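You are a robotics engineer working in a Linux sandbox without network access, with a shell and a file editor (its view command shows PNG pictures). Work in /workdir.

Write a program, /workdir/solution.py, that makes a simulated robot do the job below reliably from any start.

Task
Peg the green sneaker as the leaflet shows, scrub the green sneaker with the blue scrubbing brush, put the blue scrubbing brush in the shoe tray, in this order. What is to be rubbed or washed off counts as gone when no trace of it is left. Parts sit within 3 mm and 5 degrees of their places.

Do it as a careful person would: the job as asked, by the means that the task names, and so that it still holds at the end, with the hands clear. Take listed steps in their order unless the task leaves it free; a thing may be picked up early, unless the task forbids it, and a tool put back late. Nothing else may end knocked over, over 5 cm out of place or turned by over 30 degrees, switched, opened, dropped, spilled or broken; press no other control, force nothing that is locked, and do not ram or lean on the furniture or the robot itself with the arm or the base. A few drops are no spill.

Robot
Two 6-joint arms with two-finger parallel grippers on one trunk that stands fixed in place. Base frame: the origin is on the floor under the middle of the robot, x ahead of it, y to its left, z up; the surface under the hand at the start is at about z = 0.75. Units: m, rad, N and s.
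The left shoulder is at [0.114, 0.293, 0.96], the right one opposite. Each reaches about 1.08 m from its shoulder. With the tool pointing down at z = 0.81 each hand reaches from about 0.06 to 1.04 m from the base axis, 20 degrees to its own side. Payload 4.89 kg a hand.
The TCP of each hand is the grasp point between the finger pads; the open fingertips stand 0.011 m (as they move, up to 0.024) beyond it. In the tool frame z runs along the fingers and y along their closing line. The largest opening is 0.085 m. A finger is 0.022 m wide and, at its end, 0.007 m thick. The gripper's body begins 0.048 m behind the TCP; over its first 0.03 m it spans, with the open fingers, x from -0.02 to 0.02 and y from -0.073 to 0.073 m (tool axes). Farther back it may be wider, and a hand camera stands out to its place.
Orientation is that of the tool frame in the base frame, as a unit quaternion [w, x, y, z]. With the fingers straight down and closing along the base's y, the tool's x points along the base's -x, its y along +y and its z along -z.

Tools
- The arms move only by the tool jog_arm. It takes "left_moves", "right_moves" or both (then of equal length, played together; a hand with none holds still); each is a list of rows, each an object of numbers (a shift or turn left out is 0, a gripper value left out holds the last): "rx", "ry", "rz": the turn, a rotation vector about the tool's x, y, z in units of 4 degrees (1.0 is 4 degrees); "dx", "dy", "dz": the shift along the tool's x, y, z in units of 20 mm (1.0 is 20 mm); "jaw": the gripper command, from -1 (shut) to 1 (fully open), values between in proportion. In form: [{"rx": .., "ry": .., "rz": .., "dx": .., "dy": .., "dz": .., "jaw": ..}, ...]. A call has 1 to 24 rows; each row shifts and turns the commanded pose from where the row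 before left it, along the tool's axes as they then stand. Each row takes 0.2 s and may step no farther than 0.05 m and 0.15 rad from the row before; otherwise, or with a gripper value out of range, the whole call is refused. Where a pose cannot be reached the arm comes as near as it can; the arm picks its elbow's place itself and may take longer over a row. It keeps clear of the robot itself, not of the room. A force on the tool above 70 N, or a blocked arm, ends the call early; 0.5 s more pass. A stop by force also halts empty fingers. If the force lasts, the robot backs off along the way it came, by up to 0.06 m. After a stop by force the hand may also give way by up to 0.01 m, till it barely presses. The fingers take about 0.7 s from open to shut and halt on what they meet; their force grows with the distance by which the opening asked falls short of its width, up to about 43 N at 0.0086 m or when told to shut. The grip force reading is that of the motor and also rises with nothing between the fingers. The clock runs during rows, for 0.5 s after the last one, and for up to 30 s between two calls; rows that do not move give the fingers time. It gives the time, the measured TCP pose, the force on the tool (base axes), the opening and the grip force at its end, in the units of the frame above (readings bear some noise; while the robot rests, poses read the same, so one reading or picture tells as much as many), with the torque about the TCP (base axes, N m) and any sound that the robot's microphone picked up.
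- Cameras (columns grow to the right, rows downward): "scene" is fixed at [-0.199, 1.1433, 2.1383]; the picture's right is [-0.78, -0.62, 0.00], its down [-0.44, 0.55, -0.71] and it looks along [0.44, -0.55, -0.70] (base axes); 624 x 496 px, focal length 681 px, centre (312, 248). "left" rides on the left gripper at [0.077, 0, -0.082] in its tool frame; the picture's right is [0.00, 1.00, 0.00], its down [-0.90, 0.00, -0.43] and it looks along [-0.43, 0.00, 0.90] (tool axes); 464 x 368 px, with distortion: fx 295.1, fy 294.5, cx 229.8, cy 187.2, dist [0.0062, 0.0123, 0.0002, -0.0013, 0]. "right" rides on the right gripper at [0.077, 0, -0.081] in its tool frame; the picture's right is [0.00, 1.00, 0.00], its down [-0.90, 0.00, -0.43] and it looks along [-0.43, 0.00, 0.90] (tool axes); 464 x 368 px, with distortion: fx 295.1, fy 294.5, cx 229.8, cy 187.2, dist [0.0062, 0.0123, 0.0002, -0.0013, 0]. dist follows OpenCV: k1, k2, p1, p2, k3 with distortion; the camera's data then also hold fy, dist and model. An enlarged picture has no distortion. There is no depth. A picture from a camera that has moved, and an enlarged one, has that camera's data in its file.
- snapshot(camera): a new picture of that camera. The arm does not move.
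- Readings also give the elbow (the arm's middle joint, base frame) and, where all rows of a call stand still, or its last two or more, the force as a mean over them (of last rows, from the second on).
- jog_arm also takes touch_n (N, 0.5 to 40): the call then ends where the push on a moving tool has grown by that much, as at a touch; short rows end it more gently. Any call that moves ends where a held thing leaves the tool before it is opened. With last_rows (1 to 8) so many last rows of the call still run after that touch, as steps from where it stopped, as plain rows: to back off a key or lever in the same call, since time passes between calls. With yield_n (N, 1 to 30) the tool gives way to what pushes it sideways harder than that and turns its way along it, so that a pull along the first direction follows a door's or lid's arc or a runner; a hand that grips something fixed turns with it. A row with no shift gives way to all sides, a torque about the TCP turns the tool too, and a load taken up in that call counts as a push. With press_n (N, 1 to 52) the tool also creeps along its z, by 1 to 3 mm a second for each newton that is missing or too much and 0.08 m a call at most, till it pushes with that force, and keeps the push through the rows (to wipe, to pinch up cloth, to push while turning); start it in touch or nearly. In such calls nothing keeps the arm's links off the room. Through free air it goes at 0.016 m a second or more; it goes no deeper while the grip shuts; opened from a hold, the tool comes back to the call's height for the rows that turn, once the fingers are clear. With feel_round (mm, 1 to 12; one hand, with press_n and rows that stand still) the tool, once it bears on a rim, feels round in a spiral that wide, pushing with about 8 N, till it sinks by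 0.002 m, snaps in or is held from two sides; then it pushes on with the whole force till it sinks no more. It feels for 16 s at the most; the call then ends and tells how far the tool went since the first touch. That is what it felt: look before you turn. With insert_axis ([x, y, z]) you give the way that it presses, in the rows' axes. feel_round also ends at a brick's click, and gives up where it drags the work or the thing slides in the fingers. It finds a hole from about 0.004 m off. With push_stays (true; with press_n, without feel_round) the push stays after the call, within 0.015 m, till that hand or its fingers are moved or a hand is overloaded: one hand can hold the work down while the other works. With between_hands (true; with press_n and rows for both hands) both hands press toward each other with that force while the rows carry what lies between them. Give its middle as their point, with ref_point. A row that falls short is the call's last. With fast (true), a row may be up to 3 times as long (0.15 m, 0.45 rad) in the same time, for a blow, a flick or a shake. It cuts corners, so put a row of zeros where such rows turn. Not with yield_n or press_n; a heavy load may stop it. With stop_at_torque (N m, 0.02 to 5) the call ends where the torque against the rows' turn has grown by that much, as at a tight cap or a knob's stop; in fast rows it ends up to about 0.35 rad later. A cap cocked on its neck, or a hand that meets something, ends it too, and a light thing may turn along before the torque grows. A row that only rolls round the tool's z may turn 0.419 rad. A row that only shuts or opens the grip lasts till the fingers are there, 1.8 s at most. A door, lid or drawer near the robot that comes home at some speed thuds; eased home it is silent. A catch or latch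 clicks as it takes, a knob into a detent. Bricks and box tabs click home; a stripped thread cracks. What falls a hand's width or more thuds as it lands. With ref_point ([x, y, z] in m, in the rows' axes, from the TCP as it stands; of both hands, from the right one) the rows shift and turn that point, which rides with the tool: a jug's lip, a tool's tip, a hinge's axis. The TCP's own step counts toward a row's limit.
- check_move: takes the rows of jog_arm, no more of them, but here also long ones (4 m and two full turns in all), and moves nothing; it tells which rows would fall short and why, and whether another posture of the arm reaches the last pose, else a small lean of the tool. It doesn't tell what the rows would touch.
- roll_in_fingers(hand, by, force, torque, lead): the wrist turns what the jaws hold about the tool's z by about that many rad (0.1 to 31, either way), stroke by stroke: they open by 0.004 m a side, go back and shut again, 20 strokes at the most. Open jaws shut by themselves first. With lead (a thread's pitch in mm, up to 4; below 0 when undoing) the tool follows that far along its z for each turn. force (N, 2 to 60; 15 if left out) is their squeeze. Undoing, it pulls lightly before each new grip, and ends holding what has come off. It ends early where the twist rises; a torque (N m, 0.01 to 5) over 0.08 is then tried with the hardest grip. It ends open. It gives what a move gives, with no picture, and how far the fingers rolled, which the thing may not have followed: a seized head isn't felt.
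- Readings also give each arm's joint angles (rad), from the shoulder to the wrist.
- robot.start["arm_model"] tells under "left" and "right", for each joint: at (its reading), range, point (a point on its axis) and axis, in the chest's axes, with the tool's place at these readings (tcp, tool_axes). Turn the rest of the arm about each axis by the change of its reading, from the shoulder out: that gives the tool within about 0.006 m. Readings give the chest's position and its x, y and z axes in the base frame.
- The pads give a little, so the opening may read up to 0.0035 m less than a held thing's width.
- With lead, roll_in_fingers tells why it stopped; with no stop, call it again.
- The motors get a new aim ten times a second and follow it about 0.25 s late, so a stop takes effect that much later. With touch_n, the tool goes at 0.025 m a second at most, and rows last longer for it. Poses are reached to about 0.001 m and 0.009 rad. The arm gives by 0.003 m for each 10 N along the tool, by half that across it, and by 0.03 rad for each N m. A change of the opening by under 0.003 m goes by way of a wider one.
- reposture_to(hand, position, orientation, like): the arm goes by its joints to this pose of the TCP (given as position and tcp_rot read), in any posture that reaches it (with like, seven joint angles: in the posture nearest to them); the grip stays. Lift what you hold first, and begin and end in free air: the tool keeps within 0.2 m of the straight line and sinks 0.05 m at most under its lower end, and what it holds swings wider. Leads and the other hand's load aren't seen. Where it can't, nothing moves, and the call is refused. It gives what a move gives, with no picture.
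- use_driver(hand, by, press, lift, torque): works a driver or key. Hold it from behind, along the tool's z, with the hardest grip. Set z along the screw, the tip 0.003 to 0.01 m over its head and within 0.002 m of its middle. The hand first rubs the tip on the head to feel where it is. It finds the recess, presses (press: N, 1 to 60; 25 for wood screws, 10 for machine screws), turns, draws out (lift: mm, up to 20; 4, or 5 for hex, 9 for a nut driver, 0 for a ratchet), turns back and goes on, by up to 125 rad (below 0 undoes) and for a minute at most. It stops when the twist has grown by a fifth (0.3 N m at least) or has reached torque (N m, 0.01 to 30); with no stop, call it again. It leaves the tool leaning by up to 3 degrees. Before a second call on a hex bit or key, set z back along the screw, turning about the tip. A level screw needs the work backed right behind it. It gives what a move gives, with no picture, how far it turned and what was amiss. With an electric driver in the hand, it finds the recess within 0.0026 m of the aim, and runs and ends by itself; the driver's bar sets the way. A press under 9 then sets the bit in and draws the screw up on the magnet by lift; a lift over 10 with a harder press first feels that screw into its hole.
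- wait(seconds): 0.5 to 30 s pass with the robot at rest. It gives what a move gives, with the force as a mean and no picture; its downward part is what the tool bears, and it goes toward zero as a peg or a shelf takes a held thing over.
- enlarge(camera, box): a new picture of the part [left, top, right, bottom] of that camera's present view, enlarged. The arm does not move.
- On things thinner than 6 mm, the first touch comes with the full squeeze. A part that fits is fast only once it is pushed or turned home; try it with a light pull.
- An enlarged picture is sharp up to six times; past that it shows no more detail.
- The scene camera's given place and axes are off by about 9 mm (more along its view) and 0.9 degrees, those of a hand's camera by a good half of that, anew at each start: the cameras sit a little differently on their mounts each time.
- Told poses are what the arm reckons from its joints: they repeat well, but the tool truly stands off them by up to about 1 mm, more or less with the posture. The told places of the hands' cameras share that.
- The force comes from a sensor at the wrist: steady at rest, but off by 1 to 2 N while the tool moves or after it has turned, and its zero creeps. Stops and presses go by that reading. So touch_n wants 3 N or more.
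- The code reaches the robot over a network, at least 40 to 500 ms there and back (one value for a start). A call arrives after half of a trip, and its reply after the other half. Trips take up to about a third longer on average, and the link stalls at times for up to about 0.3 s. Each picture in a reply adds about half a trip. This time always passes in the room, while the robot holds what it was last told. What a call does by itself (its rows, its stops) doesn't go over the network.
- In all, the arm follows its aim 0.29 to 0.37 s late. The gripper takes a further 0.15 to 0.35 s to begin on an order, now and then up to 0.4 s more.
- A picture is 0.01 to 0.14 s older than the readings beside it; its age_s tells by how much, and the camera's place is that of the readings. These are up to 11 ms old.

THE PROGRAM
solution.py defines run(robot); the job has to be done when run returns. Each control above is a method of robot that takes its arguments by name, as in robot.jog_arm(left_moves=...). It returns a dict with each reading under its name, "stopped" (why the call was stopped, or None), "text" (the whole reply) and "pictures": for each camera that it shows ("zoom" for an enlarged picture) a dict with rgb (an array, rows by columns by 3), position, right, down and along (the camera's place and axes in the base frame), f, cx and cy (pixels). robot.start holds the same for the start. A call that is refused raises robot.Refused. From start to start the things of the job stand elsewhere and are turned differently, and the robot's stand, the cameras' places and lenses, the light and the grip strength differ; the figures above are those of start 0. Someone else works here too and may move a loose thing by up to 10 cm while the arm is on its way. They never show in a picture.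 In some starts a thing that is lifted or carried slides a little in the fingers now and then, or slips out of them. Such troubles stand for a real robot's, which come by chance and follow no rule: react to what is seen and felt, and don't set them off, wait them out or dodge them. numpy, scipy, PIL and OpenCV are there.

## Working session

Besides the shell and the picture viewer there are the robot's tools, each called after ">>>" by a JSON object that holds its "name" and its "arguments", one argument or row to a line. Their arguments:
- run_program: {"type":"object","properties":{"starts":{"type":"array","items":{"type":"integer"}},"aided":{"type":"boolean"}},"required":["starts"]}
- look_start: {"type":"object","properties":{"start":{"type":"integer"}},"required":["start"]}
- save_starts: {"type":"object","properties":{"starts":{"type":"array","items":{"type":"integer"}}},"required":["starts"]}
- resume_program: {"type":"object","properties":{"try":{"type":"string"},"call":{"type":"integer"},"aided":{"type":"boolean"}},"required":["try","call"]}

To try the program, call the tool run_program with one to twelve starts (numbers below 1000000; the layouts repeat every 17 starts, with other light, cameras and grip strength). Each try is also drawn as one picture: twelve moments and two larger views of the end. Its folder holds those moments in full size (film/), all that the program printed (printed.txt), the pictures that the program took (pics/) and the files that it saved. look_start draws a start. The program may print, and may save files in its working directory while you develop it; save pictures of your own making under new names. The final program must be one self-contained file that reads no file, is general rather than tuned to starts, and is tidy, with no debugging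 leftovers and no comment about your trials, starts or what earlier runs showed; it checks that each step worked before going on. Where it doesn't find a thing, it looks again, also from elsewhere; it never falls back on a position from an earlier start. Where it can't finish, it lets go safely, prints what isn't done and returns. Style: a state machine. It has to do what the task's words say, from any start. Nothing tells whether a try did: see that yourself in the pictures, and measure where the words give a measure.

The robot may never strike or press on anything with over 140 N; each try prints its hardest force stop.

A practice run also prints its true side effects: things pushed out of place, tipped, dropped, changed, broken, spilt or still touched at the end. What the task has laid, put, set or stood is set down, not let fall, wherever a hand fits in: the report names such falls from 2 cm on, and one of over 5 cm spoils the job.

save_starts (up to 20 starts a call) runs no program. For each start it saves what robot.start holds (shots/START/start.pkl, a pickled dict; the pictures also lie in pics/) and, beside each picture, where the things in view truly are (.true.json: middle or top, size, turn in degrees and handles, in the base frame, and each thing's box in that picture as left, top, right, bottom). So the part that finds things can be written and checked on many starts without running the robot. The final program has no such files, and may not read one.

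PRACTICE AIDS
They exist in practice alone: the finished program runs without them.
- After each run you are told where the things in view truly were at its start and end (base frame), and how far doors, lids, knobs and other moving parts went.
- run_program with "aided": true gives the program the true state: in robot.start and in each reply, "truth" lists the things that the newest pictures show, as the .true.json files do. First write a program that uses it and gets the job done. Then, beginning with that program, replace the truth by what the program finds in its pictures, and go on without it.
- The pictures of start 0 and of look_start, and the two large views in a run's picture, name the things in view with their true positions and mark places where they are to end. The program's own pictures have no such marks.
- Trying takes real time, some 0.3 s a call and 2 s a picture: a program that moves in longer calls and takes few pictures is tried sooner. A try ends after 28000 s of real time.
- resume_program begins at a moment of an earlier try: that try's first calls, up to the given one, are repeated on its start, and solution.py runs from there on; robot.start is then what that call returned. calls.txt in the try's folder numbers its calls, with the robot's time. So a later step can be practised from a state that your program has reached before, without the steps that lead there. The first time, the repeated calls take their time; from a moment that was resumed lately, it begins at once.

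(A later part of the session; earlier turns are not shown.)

```bash
cd /workdir/dev && ls && wc -l src/*.py && cat src/a_head.py src/b_shapes.py
```

```text
_r.py
ba.py
build.py
cal.pkl
cal2.pkl
cloud.npy
data.py
e1.py
ed.py
geo.py
hook.py
kin.py
leafrect.png
lg
lib.py
mont.py
p
py
reach.py
refine.py
shoe2.npz
shoe_h.npz
src
st
t1.py
t10.py
t11.py
t12.py
t13.py
t14.py
t2.py
t3.py
t4.py
t5.py
t6.py
t7.py
t8.py
t9.py
tr.py
u1.py
u2.py
u3.py
u4.py
u5.py
xlib.py
  103 src/a_head.py
  124 src/b_shapes.py
  228 src/c_vision.py
  158 src/d_hand.py
  507 src/e_job.py
 1120 total
"""Peg the green sneaker in its cradle, scrub it, and lay the brush in the shoe tray.

Lengths are in millimetres and angles in degrees; a pose is a 4 x 4 matrix in the base frame.
Things are found by fitting their outlines to the pictures of the two hand cameras.
"""
import contextlib
import itertools
from collections import Counter, namedtuple

import cv2
import numpy as np
from numpy.linalg import inv, norm
from scipy.optimize import least_squares
from scipy.spatial.transform import Rotation

TABLE = 750.0


# ---------------------------------------------------------------- poses

def frame(rotation, position):
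    pose = np.eye(4)
    pose[:3, :3], pose[:3, 3] = rotation, position
    return pose


def shift(x=0.0, y=0.0, z=0.0):
    return frame(np.eye(3), (x, y, z))


def twist(step):
    """The pose of a shift step[:3] and a rotation vector step[3:]."""
    return frame(Rotation.from_rotvec(step[3:], degrees=True).as_matrix(), step[:3])


def untwist(pose):
    return np.r_[pose[:3, 3], Rotation.from_matrix(pose[:3, :3]).as_rotvec(degrees=True)]


def turn(x=0.0, y=0.0, z=0.0):
    return twist(np.array([0, 0, 0, x, y, z], float))


def down(heading=0.0, lean=0.0, roll=0.0):
    """Fingers down and closing across the heading; a lean brings the wrist back."""
    return turn(z=heading) @ turn(x=roll) @ turn(y=180 - lean)


def spot(pose):
    return shift(*pose[:3, 3])


def level(pose, z):
    return shift(*pose[:2, 3], z) @ turn(z=yaw_of(pose))


def unrolled(pose, height):
    """The pose of a rod, whose axis lies at a height over its origin, with its roll taken out."""
    pitch = -np.degrees(np.arcsin(pose[2, 0]))
    return spot(pose @ shift(z=height)) @ turn(z=yaw_of(pose)) @ turn(y=pitch) @ shift(z=-height)


def yaw_of(pose):
    return np.degrees(np.arctan2(pose[1, 0], pose[0, 0]))


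def tilt_of(pose):
    return np.degrees(np.arccos(np.clip(pose[2, 2], -1, 1)))


def wrap(angle, middle=0.0, period=360.0):
    return (angle - middle + period / 2) % period + middle - period / 2


def apply(pose, points):
    return np.asarray(points, float) @ pose[:3, :3].T + pose[:3, 3]


def apart(a, b):
    """The level distance between two poses."""
    return norm(a[:2, 3] - b[:2, 3])


def close_to(a, b, distance, angle, period=360.0):
    return apart(a, b) < distance and abs(wrap(yaw_of(a) - yaw_of(b), 0, period)) < angle


def resample(path, step):
    """The rows of a path, with more between them wherever they lie over a step apart."""
    path = np.asarray(path, float)
    pieces = [np.linspace(a, b, int(norm(b - a) / step) + 1, endpoint=False) for a, b in zip(path, path[1:])]
    return np.concatenate([*pieces, path[-1:]])


def box(x, y, z):
    return np.array(list(itertools.product(x, y, z)), float)


def ring(x, y, z, radius, count=16):
    angle = np.linspace(0, 2 * np.pi, count + 1)
    return np.c_[x + radius * np.cos(angle), y + radius * np.sin(angle), np.full(count + 1, z)]


# ---------------------------------------------------------------- what the things look like

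# A tint weighs the square roots of red, green and blue so that an edge of the thing reads about 1.
GREEN, RED, BLUE = (-8, 8, 0), (5, -5, 0), (-4, 0, 4)
YELLOW, PALE_BLUE = (1.5, 3, -4.5), (-2, 0, 5)
LIGHT, DARK = (2, 2, 2), (-2.5, -1.5, -0.5)

# lines: edges on the surface, with the tint on their left as seen from above;
# bodies: convex parts whose outline shows; probes: pairs of points, the first richer in the tint;
# base: the height at which it lies; cell, yaws: the search's grid; step: the edges' sampling;
# need: the share of edges that must be found; plain: points of one colour; slack: how far a fit may
# leave its start, as shifts and turns in the thing's axes. A thing's origin is under its middle.
Shape = namedtuple("Shape", "lines bodies probes base cell yaws step need plain slack",
                   defaults=[None, (30, 30, 1, 0.3, 0.3, 15)])


def dot_probes(x, y, z, radius, tint):
    return [((x, y, z), tuple(point), tint) for point in ring(x, y, z, radius, 4)[:4]]


def side_probes(lines, margin, step):
    probes = []
    for line, tint in lines:
        path = resample(line, step)
        for a, b in zip(path, path[1:]):
            middle = np.r_[(a + b)[:2] / 2, 10 * np.round((a + b)[2] / 20)]
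            left = np.cross((0, 0, 1), b - a) * margin / norm((b - a)[:2])
            probes.append((middle + left, middle - left, tint))
    return probes


def rim_lines(length, width, z):
    """The straight parts of a tray's outer edge."""
    x, y = length / 2, width / 2
    return [(np.array(line) * (side, side, 1), LIGHT) for side in (1, -1)
            for line in ([(18 - x, -y, z), (x - 18, -y, z)], [(x, 18 - y, z), (x, y - 18, z)])]


# The cradle: x runs from heel to toe, y away from the fence.
SOCKETS = {"heel": (-163.0, -22.8), "lace": (4.4, 44.8), "toe": (163.7, -55.0)}
SOCKET_TOP = 23.0
FENCE = box((-133.7, 133.7), (-99.7, -90.5), (4.5, 59))
CRADLE = Shape(
    lines=rim_lines(390.3, 230.7, 22.3) + [(ring(x, y, SOCKET_TOP, 5.8), DARK) for x, y in SOCKETS.values()] * 2,
    bodies=[(FENCE, BLUE)],
    probes=[((x, -96, 55), (x, -96 + side, 55), BLUE) for x in (-125, -60, 60, 125) for side in (-45, 45)]
    + [((x, -96, 55), (1.3 * x, -96, 55), BLUE) for x in (-128, 128, -122, 122)]
    + side_probes(rim_lines(390, 230, 20), 7, 70),
    base=TABLE, cell=4, yaws=np.arange(-180, 180, 3), step=4, need=0.52)

# A bar lies along x and has a hole near each end.
BAR = Shape(
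    lines=[(ring(x, 0, 18.4, 3.5), DARK) for x in (-55, 55)] * 4,
    bodies=[(box((-83, 83), (-15, 15), (0, 18)), DARK)],
    probes=[probe for x in (-55, 55) for probe in dot_probes(x, 0, 18, 9, DARK)] * 2
    + [((x, 0, 18), (x, side, 18), DARK) for x in (-70, -20, 20, 70) for side in (-24, 24)],
    base=TABLE + 4, cell=1.5, yaws=np.arange(0, 180, 2), step=6, need=0.6,
    plain=box((-75, -68, *range(-42, 43, 7), 68, 75), (-9, 0, 9), (18,)),
    slack=(30, 30, 4, 0.3, 0.3, 15))
BAR_ON_EDGE = Shape(
    lines=[], bodies=[(box((-83, 83), (-9, 9), (0, 30)), DARK)],
    probes=[((x, 0, 30), (x, side, 30), DARK) for x in range(-72, 73, 36) for side in (-26, 26)]
    + [((x, 0, 30), (1.3 * x, 0, 30), DARK) for x in (-76, 76)] * 2,
    base=TABLE + 4, cell=2.5, yaws=np.arange(0, 180, 3), step=4, need=0.75,
    plain=box(range(-66, 67, 6), (0,), (30,)))

# A peg's frame is at its shoulder, over the pin.
PEG_BODY = np.concatenate([ring(0, 0, z, radius, 24) for z, radius in ((1, 10.8), (67.5, 10.8), (70.5, 9))])
PEG = Shape(
    lines=[], bodies=[(PEG_BODY, YELLOW)],
    probes=[((0, 0, z), tuple(point), YELLOW) for z in (5, 35, 65) for point in ring(0, 0, z, 22, 4)[:4]]
    + [((0, 0, 65), (0, 0, 110), YELLOW), ((0, 0, 5), (0, 0, -45), YELLOW)] * 2,
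    base=TABLE + 26, cell=3, yaws=[0], step=3, need=0.85)

PEG_LYING_DOWN = shift(35, 0, 11) @ turn(y=-90)   # its pin points along x
LYING_PEG = Shape(
    lines=[], bodies=[(apply(PEG_LYING_DOWN, PEG_BODY), YELLOW)],
    probes=[((x, 0, 20), (x, side, 20), YELLOW) for x in (-25, 0, 25) for side in (-19, 19)]
    + [((x, 0, 20), (1.6 * x, 0, 20), YELLOW) for x in (-28, 28)],
    base=TABLE + 2, cell=3, yaws=np.arange(0, 180, 10), step=3, need=0.6)

# The sneaker lies on its side: x runs to the toe, y from the sole to the collar.
SNEAKER_LINES = [
    ([(129.3, -62.7, 88), (119.3, -65.3, 95), (104.3, -68.7, 102), (79.3, -72.9, 107.5), (50, -75.3, 109),
      (19, -75.3, 104), (-21, -75.3, 92), (-61, -75.3, 84), (-101, -75.3, 80), (-121, -75.3, 74.5),
      (-136, -75.3, 66)], RED),
    ([(-139, -52, 61), (-121, -52.3, 72), (-101, -52.2, 77), (-51, -52.1, 83)], GREEN),
    ([(-54.7, -45.5, 84.5), (-88.2, -20.7, 82), (-100.7, -13.9, 80.5), (-120.7, -4.9, 73.5),
      (-136.7, -2.8, 61.5)], GREEN),
    ([(-136, 12, 58), (-121, 12.5, 71), (-101, 10.6, 79), (-75.7, 10.9, 84), (-45.7, 17.5, 85),
      (-28.7, 13.6, 83.5), (-0.7, -3.6, 89), (17.6, -16.2, 95.5), (25.2, -25.5, 99.5), (21.4, -49.5, 101)], GREEN),
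    ([(25, -52.5, 102), (59, -52.4, 106), (84.3, -48.9, 103.5), (104.3, -45.8, 98.5), (119.3, -42.4, 91)], GREEN),
    ([(-61.8, 77.5, 89), (-63.2, 68.9, 89.5), (-85.9, 62, 87.5), (-106.1, 52.4, 80.5)], GREEN)]
SNEAKER_OUTLINE = [(x, y, 65) for x, y in ((-146, -78), (-139, 57), (-45, 82), (-22, 73), (-22, 45), (35, 7),
                                           (142, -32), (148, -60), (70, -82), (-146, -78))]
SNEAKER = Shape(
    lines=SNEAKER_LINES, bodies=[],
    probes=side_probes(SNEAKER_LINES[1:], 7, 35)
    + [((x, y, 80), (-40, -8, 80), GREEN) for x, y in ((-50, 35), (-55, 60), (-75, 50))],
    base=TABLE + 4, cell=3, yaws=np.arange(-180, 180, 3), step=3, need=0.55)

# The brush lies with its bristles up or down; x runs from the head to the tail.
BRUSH_SIDE = np.array([(-117.5, 0, 8), (-113, 12, 8), (-99, 22, 7), (-79, 24.5, 5), (-60, 20.3, 4), (-45, 11.3, 5),
                       (-20, 8.3, 6), (10, 9.6, 6), (40, 11, 6), (90, 7.6, 6), (112.5, 7.5, 6), (118, 0, 7)])
BRUSH_HEAD = -79.0
FLIP = shift(z=30) @ turn(x=180)


def brush_shape(side, tint, need):
    lines = [(side[::-1], tint), (side * (1, -1, 1), tint)]
    height = 10 * round(side[6, 2] / 10)
    probes = [((x, 0, height), (x, y, height), BLUE) for x in (-25, 15, 55) for y in (-20, 20)]
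    return Shape(lines=lines, bodies=[], probes=probes + side_probes(lines, 6, 35),
                 base=TABLE, cell=3, yaws=np.arange(-180, 180, 3), step=3, need=need)


BRUSH_UP = brush_shape(BRUSH_SIDE, PALE_BLUE, 0.68)
BRUSH_DOWN = brush_shape(apply(FLIP, BRUSH_SIDE * (1, -1, 1)), (-6, 0, 6), 0.6)

TRAY = Shape(
    lines=rim_lines(341, 211, 12.5), bodies=[], probes=side_probes(rim_lines(341, 211, 12.5), 8, 45),
    base=TABLE, cell=4, yaws=np.arange(0, 180, 3), step=6, need=0.55)
```

```bash
cd /workdir/dev && cat src/c_vision.py
```

```text
# ---------------------------------------------------------------- seeing

ASKEW = (30, 30, 15, 20, 15, 15)   # the slack of a fit to a thing that has fallen


def camera_pose(picture):
    axes = np.column_stack([picture[key] for key in ("right", "down", "along")])
    return frame(Rotation.from_matrix(axes).as_matrix(), 1000 * np.asarray(picture["position"]))


def finger_outlines(gap):
    """Convex bodies in the tool frame that cover the fingers and their links."""
    half = gap / 2
    tip = np.interp(gap, (0, 45, 85), (24, 21, 10))
    finger = np.r_[box((-12, 12), (half - 1, half + 9), (tip,)),
                   box((-14, 14), (half - 1, half + 20), (tip - 42,))]
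    links = np.r_[box((-16, 16), (half - 1, half + 34), (tip - 42,)), box((-21, 21), (0, 70), (-55,))]
    return [body * (1, side, 1) for body in (finger, links) for side in (1, -1)]


class View:
    """One picture of a hand camera, with what the fingers hide marked as unseen."""

    def __init__(self, picture, correction, mount, gap, hidden=()):
        self.told = camera_pose(picture)
        self.pose = self.told @ correction
        self.tool = self.told @ inv(mount)
        self.rgb = picture["rgb"]
        self.matrix = np.array([[picture["f"], 0, picture["cx"] - 0.5],
                                [0, picture.get("fy", picture["f"]), picture["cy"] - 0.5], [0, 0, 1]])
        self.dist = np.asarray(picture.get("dist", np.zeros(5)), float)
        self.free = np.full(self.rgb.shape[:2], 255, np.uint8)
        for body in [*finger_outlines(gap), *hidden]:
            pixels = self.project(apply(self.tool, body))
            cv2.fillConvexPoly(self.free, cv2.convexHull(pixels.astype(np.int32)), 0)
        self.image = cv2.GaussianBlur(np.sqrt(self.rgb.astype(np.float32) / 255), (0, 0), 0.7)
        self.image[self.free == 0] = np.nan

    def depth(self, points):
        return np.maximum((points - self.pose[:3, 3]) @ self.pose[:3, 2], 5.0)

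    def project(self, points):
        flat = (points - self.pose[:3, 3]) @ self.pose[:3, :2] / self.depth(points)[..., None]
        x, y = flat[..., 0], flat[..., 1]
        k1, k2, p1, p2 = self.dist[:4]
        r = np.minimum(x * x + y * y, 1.5)
        gain = 1 + k1 * r + k2 * r * r
        flat = np.stack([x * gain + 2 * p1 * x * y + p2 * (r + 2 * x * x),
                         y * gain + 2 * p2 * x * y + p1 * (r + 2 * y * y)], -1)
        return flat * np.diag(self.matrix)[:2] + self.matrix[:2, 2]

    def sample(self, pixels):
        """Colours at a 2-D array of pixels; NaN where nothing is seen."""
        return cv2.remap(self.image, pixels.astype(np.float32), None, cv2.INTER_LINEAR,
                         borderValue=(np.nan,) * 3)


def calibrate(views):
    """The camera's true pose on its mount, from the features that pairs of views share."""
    sift = cv2.SIFT_create(contrastThreshold=0.015, enable_precise_upscale=True)
    rays, marks = [], []
    for view in views:
        grey = cv2.createCLAHE(2.0, (4, 4)).apply(cv2.cvtColor(view.rgb, cv2.COLOR_RGB2GRAY))
        keys, mark = sift.detectAndCompute(grey, cv2.erode(view.free, np.ones((15, 15))))
        flat = cv2.undistortPoints(np.array([[key.pt] for key in keys]), view.matrix, view.dist)
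        rays.append(np.c_[flat[:, 0], np.ones(len(keys))])
        marks.append(np.sqrt(mark / mark.sum(1, keepdims=True)))
    pairs = []
    for i, j in itertools.combinations(range(len(views)), 2):
        gap = np.sqrt(np.maximum(2 - 2 * marks[i] @ marks[j].T, 0))
        best, (first, second) = gap.argmin(1), np.sort(gap, 1)[:, :2].T
        good = np.flatnonzero((first < 0.8 * second) & (gap.argmin(0)[best] == np.arange(len(best))))
        pairs += [np.r_[i, j, rays[i][k], rays[j][best[k]]] for k in good]
    pairs = np.array(pairs)
    told = np.array([view.told for view in views])

    def misses(step, pairs):
        """By how many pixels each pair of rays fails to meet, and how far off it does."""
        one, two = (told @ twist(step))[pairs[:, :2].astype(int).T]
        a = np.einsum("nij,nj->ni", one[:, :3, :3], pairs[:, 2:5] / norm(pairs[:, 2:5], axis=1)[:, None])
        b = np.einsum("nij,nj->ni", two[:, :3, :3], pairs[:, 5:8] / norm(pairs[:, 5:8], axis=1)[:, None])
        base, normal = two[:, :3, 3] - one[:, :3, 3], np.cross(a, b)
        spread = np.hypot(norm(np.cross(base, a), axis=1), norm(np.cross(base, b), axis=1))
        reach = (np.cross(base, b) * normal).sum(1) / ((normal ** 2).sum(1) + 1e-12)
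        return views[0].matrix[0, 0] * (base * normal).sum(1) / (spread + 1e-9), reach

    step = np.zeros(6)
    for limit, scale in ((15, 3), (4, 1), (1.5, 0.4)):
        miss, reach = misses(step, pairs)
        kept = pairs[(abs(miss) < limit) & (reach > 150) & (reach < 650)]
        _, group, size = np.unique(kept[:, :2] @ (100, 1), return_inverse=True, return_counts=True)
        weight = np.sqrt(np.minimum(1, 60 / size[group]))
        step = least_squares(
            lambda s: np.r_[weight * np.arcsinh(misses(s, kept)[0] / scale), s / (8, 8, 8, 1, 1, 1)], step).x
    return twist(step), len(kept)


def edge_samples(view, shape, pose):
    """Points on the shape's edges, the picture's directions across them, and their tints."""
    paths = [(resample(line, shape.step), tint) for line, tint in shape.lines]
    for body, tint in shape.bodies:
        hull = cv2.convexHull(view.project(apply(pose, body)).astype(np.float32),
                              clockwise=True, returnPoints=False)[:, 0]
        paths.append((resample(body[np.r_[hull, hull[0]]], shape.step), tint))
    points = np.concatenate([(path[1:] + path[:-1]) / 2 for path, _ in paths])
    along = np.concatenate([np.diff(view.project(apply(pose, path)), axis=0) for path, _ in paths])
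    tints = np.concatenate([np.tile(tint, (len(path) - 1, 1)) for path, tint in paths])
    return points, along[:, ::-1] * (1, -1) / (norm(along, axis=1)[:, None] + 1e-9), tints


def find_edges(view, shape, pose, reach):
    """For each sample in view: its point, normal, edge pixel, edge strength and pixels per mm."""
    points, normals, tints = edge_samples(view, shape, pose)
    pixels = view.project(apply(pose, points))
    scale = view.matrix[0, 0] / view.depth(apply(pose, points))
    span = np.maximum(reach * scale, 2.0)[:, None]
    width = np.maximum(0.7 * scale, 1.5)[:, None]
    offsets = span * np.linspace(-1, 1, 41)
    before, after = (view.sample(pixels[:, None] + (offsets + side)[..., None] * normals[:, None])
                     for side in (-width, width))
    rise = np.einsum("nmc,nc->nm", after - before, tints)
    seen = np.isfinite(rise[:, 20])
    rise = np.fmax(rise, 0)
    near = (rise * np.exp(-0.7 * (offsets / span) ** 2)).argmax(1)
    peak = np.where(abs(np.arange(41) - near[:, None]) <= 1.5 * width / span * 20, rise, 0)
    strength = peak.max(1)
    peak = np.maximum(peak - 0.75 * strength[:, None], 0) + 1e-12
    found = pixels + normals * ((peak * offsets).sum(1) / peak.sum(1))[:, None]
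    return [column[seen] for column in (points, normals, found, strength, scale)]


def fit(views, shape, start, slack=None, reach=6.0, in_view=0.4):
    """Refine a pose on the edges. Returns it and the share of edges that bear it out."""
    def errors(step, edges):
        pose = start @ twist(step)
        return np.concatenate([((view.project(apply(pose, points)) - found) * normals).sum(1)
                               / np.maximum(0.5 * scale, 0.7)
                               for view, (points, normals, found, _, scale) in zip(views, edges)])

    step = np.zeros(6)
    for span in np.geomspace(reach, 2.0, 8):
        edges = [find_edges(view, shape, start @ twist(step), span) for view in views]
        strength = np.concatenate([edge[3] for edge in edges])
        if len(strength) < 12:
            return start, 0.0
        for _ in range(3):
            error = errors(step, edges)
            slope = np.column_stack([errors(step + nudge, edges) - error for nudge in 0.01 * np.eye(6)]) / 0.01
            weight = np.clip(2 * strength - 0.3, 0, 1) / (1 + (error / (0.5 * span)) ** 2) ** 2
            prior = 4 / np.square(slack or shape.slack)
            step = step - np.linalg.solve(slope.T @ (weight[:, None] * slope) + np.diag(prior),
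                                          slope.T @ (weight * error) + prior * step)
    pose = start @ twist(step)
    total = sum(len(edge_samples(view, shape, pose)[0]) for view in views)
    borne = (strength > 0.25) & (abs(errors(step, edges)) < 2.0)
    return pose, borne.sum() / max(len(borne), in_view * total)


def search(view, shape, centre, span):
    """Rough poses, best first, at which the shape's probes respond within span of a place."""
    cell = shape.cell
    places = np.array([probe[:2] for probe in shape.probes], float)
    size = 2 * int(span / cell) + 1
    rim = int(norm(places[..., :2], axis=2).max() / cell) + 2
    axis = cell * (np.arange(size + 2 * rim) - size // 2 - rim)
    layers = {}

    def layer(place, tint):
        key = (round(place[2]), tint)
        if key not in layers:
            grid = np.stack(np.meshgrid(axis, axis, [place[2]], indexing="ij"), -1)[:, :, 0]
            layers[key] = view.sample(view.project(grid + (*centre[:2, 3], shape.base))) @ np.float32(tint)
        i, j = rim + np.round(place[:2] / cell).astype(int)
        return layers[key][i:i + size, j:j + size]

    best, best_yaw = np.zeros((2, size, size), np.float32)
    for yaw in shape.yaws:
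        score = sum(np.minimum(np.fmax(layer(inner, probe[2]) - layer(outer, probe[2]), 0), 0.7)
                    for (inner, outer), probe in zip(apply(turn(z=yaw), places), shape.probes))
        best_yaw[score > best] = yaw
        best = np.maximum(best, score)
    best = cv2.GaussianBlur(best, (0, 0), 0.7)
    around = cv2.dilate(best, np.ones((2 * int(8 / cell) + 1,) * 2))
    peaks = np.argwhere((best == around) & (best > 0.25 * len(places)))
    for i, j in sorted(peaks.tolist(), key=lambda peak: -best[tuple(peak)]):
        pose = shift(*centre[:2, 3] + axis[[rim + i, rim + j]], shape.base) @ turn(z=best_yaw[i, j])
        if is_plain(view, shape, pose):
            yield pose


def is_plain(view, shape, pose):
    """Whether the part of a thing that has no marks shows none."""
    if shape.plain is None:
        return True
    colours = view.sample(view.project(apply(pose, shape.plain))[None])[0]
    colours = colours[np.isfinite(colours[:, 0])]
    return len(colours) > 10 and np.percentile(abs(colours - np.median(colours, 0)).max(1), 85) < 0.06


def detect(view, shape, centre, span, count=4):
    """The poses of all things of a shape that the view shows near a place, best first."""
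    found = []
    roughs = [level(centre, shape.base), *itertools.islice(search(view, shape, centre, span), count)]
    fits = [fit([view], shape, rough, reach=shape.cell + 5, in_view=0.8) for rough in roughs]
    for pose, share in sorted(fits, key=lambda entry: -entry[1]):
        if share >= shape.need and is_plain(view, shape, pose) and all(apart(pose, other) > 20 for other in found):
            found.append(pose)
    return found


def detect_askew(view, shapes, centre, span):
    """Shapes and rough poses of things that may lie propped on others, best first."""
    found = []
    for shape, lift in itertools.product(shapes, (0, 10, 20, 32)):
        for rough in itertools.islice(search(view, shape._replace(base=shape.base + lift), centre, span), 3):
            pose, share = fit([view], shape, rough, ASKEW, shape.cell + 6, 0.8)
            if share >= 0.75 * shape.need and is_plain(view, shape, pose):
                found.append((share, shape, pose))
    return [entry[1:] for entry in sorted(found, key=lambda entry: -entry[0])]


def pin_contrast(views, peg):
    """How much the place of a lying peg's pin differs from what is beside it."""
    pin, beside = (apply(peg, box((41, 45, 49), y, (13,))) for y in ((-3, -1.5, 0, 1.5, 3), (-12, -10, 10, 12)))
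    colours = [[view.sample(view.project(points)[None])[0] for points in (pin, beside)] for view in views]
    return np.nansum([abs(inner - np.median(outer, 0)).mean() for inner, outer in colours])
```

```bash
cd /workdir/dev && cat src/d_hand.py; cat build.py
```

```text
# ---------------------------------------------------------------- moving

CLEAR = 950.0   # an empty hand passes over the things on the table at this height
OPEN = 85.0


class Setback(Exception):
    """A step didn't work out."""


def heading_of(tool):
    return wrap(np.degrees(np.arctan2(-tool[0, 1], tool[1, 1])), 20)


def at_height(tool, z):
    return shift(z=z - tool[2, 3]) @ tool


def rows_along(poses, step, swing):
    """Rows of jog_arm that go straight from pose to pose."""
    rows = []
    for a, b in zip(poses, poses[1:]):
        way = untwist(inv(a) @ b)
        count = int(max(norm(way[:3]) / step, norm(way[3:]) / swing)) + 1
        for index in range(count):
            along = Rotation.from_rotvec(-way[3:] * index / count, degrees=True).apply(way[:3])
            values = np.r_[along / 20, way[3:] / 4] / count
            rows.append(dict(zip(("dx", "dy", "dz", "rx", "ry", "rz"), values.tolist())))
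    return rows


def room(tool, opening, points):
    """How far the gripper and its camera stay from some points as they come in along the fingers."""
    local, half = apply(inv(tool), points), opening / 2
    local[:, 1] = abs(local[:, 1])
    parts = [((-11, half - 6), (11, half + 9, 22)), ((-16, 0), (16, half + 34, -19)),
             ((-38, 0), (38, 73, -48)), ((0, 0), (105, 35, -58))]
    return min(np.c_[low - local[:, :2], local - high].max(1).min() for low, high in parts)


class Hand:
    """One arm with its gripper and camera."""

    def __init__(self, robot, side):
        self.robot, self.side = robot, side
        self.read(robot.start)
        self.aim = self.pose
        self.mount = inv(self.pose) @ camera_pose(robot.start["pictures"][side])
        self.correction = np.eye(4)
        self.calibrated = False
        self.holding, self.taken_at, self.let_go_at = False, None, None

    def read(self, reply):
        w, x, y, z = reply[self.side + "_tcp_rot"]
        self.pose = frame(Rotation.from_quat([x, y, z, w]).as_matrix(),
                          1000 * np.asarray(reply[self.side + "_position"]))
        self.gap = 1000 * reply[self.side + "_finger_gap"]

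    def jog(self, rows, **options):
        """Play rows; returns why they were stopped, if they were."""
        for first in range(0, len(rows), 24):
            reply = self.robot.jog_arm(**{self.side + "_moves": rows[first:first + 24]}, **options)
            self.read(reply)
            if self.holding and self.gap < 6:
                self.aim, self.let_go_at, self.holding = self.pose, self.pose, False
                raise Setback(f"the {self.side} hand lost what it held")
            if reply["stopped"]:
                return reply["stopped"]
        return None

    def reaches(self, *goals):
        rows = rows_along([self.aim, *goals], 2000, 90)
        return "fall short" not in self.robot.check_move(**{self.side + "_moves": rows})["text"]

    def move(self, *goals, step=45.0, strict=True):
        """Go through free air along straight lines."""
        for _ in range(2):
            stopped = self.jog(rows_along([self.aim, *goals], step, 2 + step / 7.5))
            off = untwist(inv(goals[-1]) @ self.pose)
            if not stopped and norm(off[:3]) < 4 and norm(off[3:]) < 2.5:
                self.aim = goals[-1] @ twist(0.3 * off)
                return
            self.aim, goals = self.pose, goals[-1:]
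            if stopped:
                raise Setback(stopped)
        if strict:
            raise Setback(f"the {self.side} hand can't get where it has to")

    def travel(self, goal, height=CLEAR, **options):
        """Go up to a safe height, across, and down to the goal."""
        start, end = (at_height(pose, max(pose[2, 3], height)) for pose in (self.aim, goal))
        way = [start] if self.aim[2, 3] < height - 3 else []
        swing = heading_of(end) - heading_of(start)
        if abs(swing) > 150:
            way.append(shift(*(end - start)[:3, 3] / 2) @ spot(start) @ turn(z=swing / 2) @ inv(spot(start)) @ start)
        self.move(*way, *([end] if goal[2, 3] < height - 3 else []), goal, **options)

    def touch(self, goal, force=4.0, step=5.0):
        """Go slowly till something is met; returns how far short of the goal that was."""
        self.jog(rows_along([self.aim, goal], step, 2), touch_n=force)
        self.aim = self.pose
        return norm(self.pose[:3, 3] - goal[:3, 3])

    def press(self, rows, force, **options):
        stopped = self.jog(rows, press_n=force, **options)
        self.aim = self.pose
        return stopped

    def open(self, width):
        if self.holding:
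            self.let_go_at, self.holding = self.pose, False
        self.jog([{"jaw": 2 * width / OPEN - 1}])

    def take(self, grip, height, least, most, short=4.0):
        """Come down on a thing from a height and grip it."""
        self.move(shift(z=height) @ grip, step=18)
        if self.touch(grip, 5) > short:
            raise Setback(f"the {self.side} hand met something on its way down")
        self.grip(least, most)

    def release(self, width, height=50.0):
        self.open(width)
        self.move(shift(z=height) @ self.aim, step=15, strict=False)

    def grip(self, least, most):
        """Shut the fingers on something of a known width."""
        self.jog([{"jaw": -1.0}])
        if not least < self.gap < most:
            self.open(min(OPEN, most + 8))
            raise Setback(f"the {self.side} hand gripped {self.gap:.0f} mm of nothing known")
        self.holding, self.taken_at = True, self.pose

    def viewpoint(self, target, distance, heading=0.0, lean=0.0, roll=0.0):
        """The pose from which a place lies in the part of the picture that the fingers leave free."""
        tool = down(heading, lean, roll)
        sight = tool @ self.mount @ turn(x=12) @ shift(z=distance)
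        return shift(*(target[:3, 3] - sight[:3, 3])) @ tool

    def look(self, hidden=()):
        picture = self.robot.snapshot(camera=self.side)["pictures"][self.side]
        return View(picture, self.correction, self.mount, self.gap, hidden)

    def look_at(self, target, *viewpoint, hidden=()):
        self.travel(self.viewpoint(target, *viewpoint), strict=False)
        return self.look(hidden)

    def calibrate(self, tour):
        """Learn how the camera sits on its mount from a tour of viewpoints."""
        self.correction, matches = calibrate([self.look_at(*stop) for stop in tour])
        if matches < 100:
            raise Setback(f"the {self.side} camera's pictures have too little in common")
        self.calibrated = True

    def correct_height(self, error):
        """The tour leaves the camera's place along the fingers in doubt; a known height settles it."""
        self.correction = inv(self.mount) @ shift(z=error) @ self.mount @ self.correction


"""build.py [final] [resume=run:call] [stop=state,..] [jump=state]"""
import sys,glob,re
src=''.join(open(f).read() for f in sorted(glob.glob('/workdir/dev/src/*.py')))
A=dict((a.split('=')+[''])[:2] for a in sys.argv[1:])
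if 'final' not in A:
    job=src[src.index('    # -------- states'):]
    states=[n for n in re.findall(r'    def (\w+)\(self\):',job) if re.search(r'"%s"'%n,src)]
    blob,call='',0
    if 'resume' in A:
        run,call=A['resume'].split(':'); call=int(call); blob=open('/workdir/runs/%s/state%04d.pkl'%(run,call),'rb').read().hex()
    src+='\n_STATES=%r\n_RESUME=%r\n_CALL=%r\n_STOP=%r\n_JUMP=%r\n_DEFAULTS=%s\n'%(states,blob,call,[s for s in A.get('stop','').split(',') if s],A.get('jump'),A.get('defaults','{}'))+'_DROPS=%r\n_SEED=%s\n'%([(x.split(':')[0],*map(int,x.split(':')[1:])) for x in A.get('drops','').split(',') if x],A.get('seed',0))+open('/workdir/dev/hook.py').read()
    print(states)
open('/workdir/solution.py','w').write(src); compile(src,'solution.py','exec'); print(len(src.splitlines()),'lines')
```

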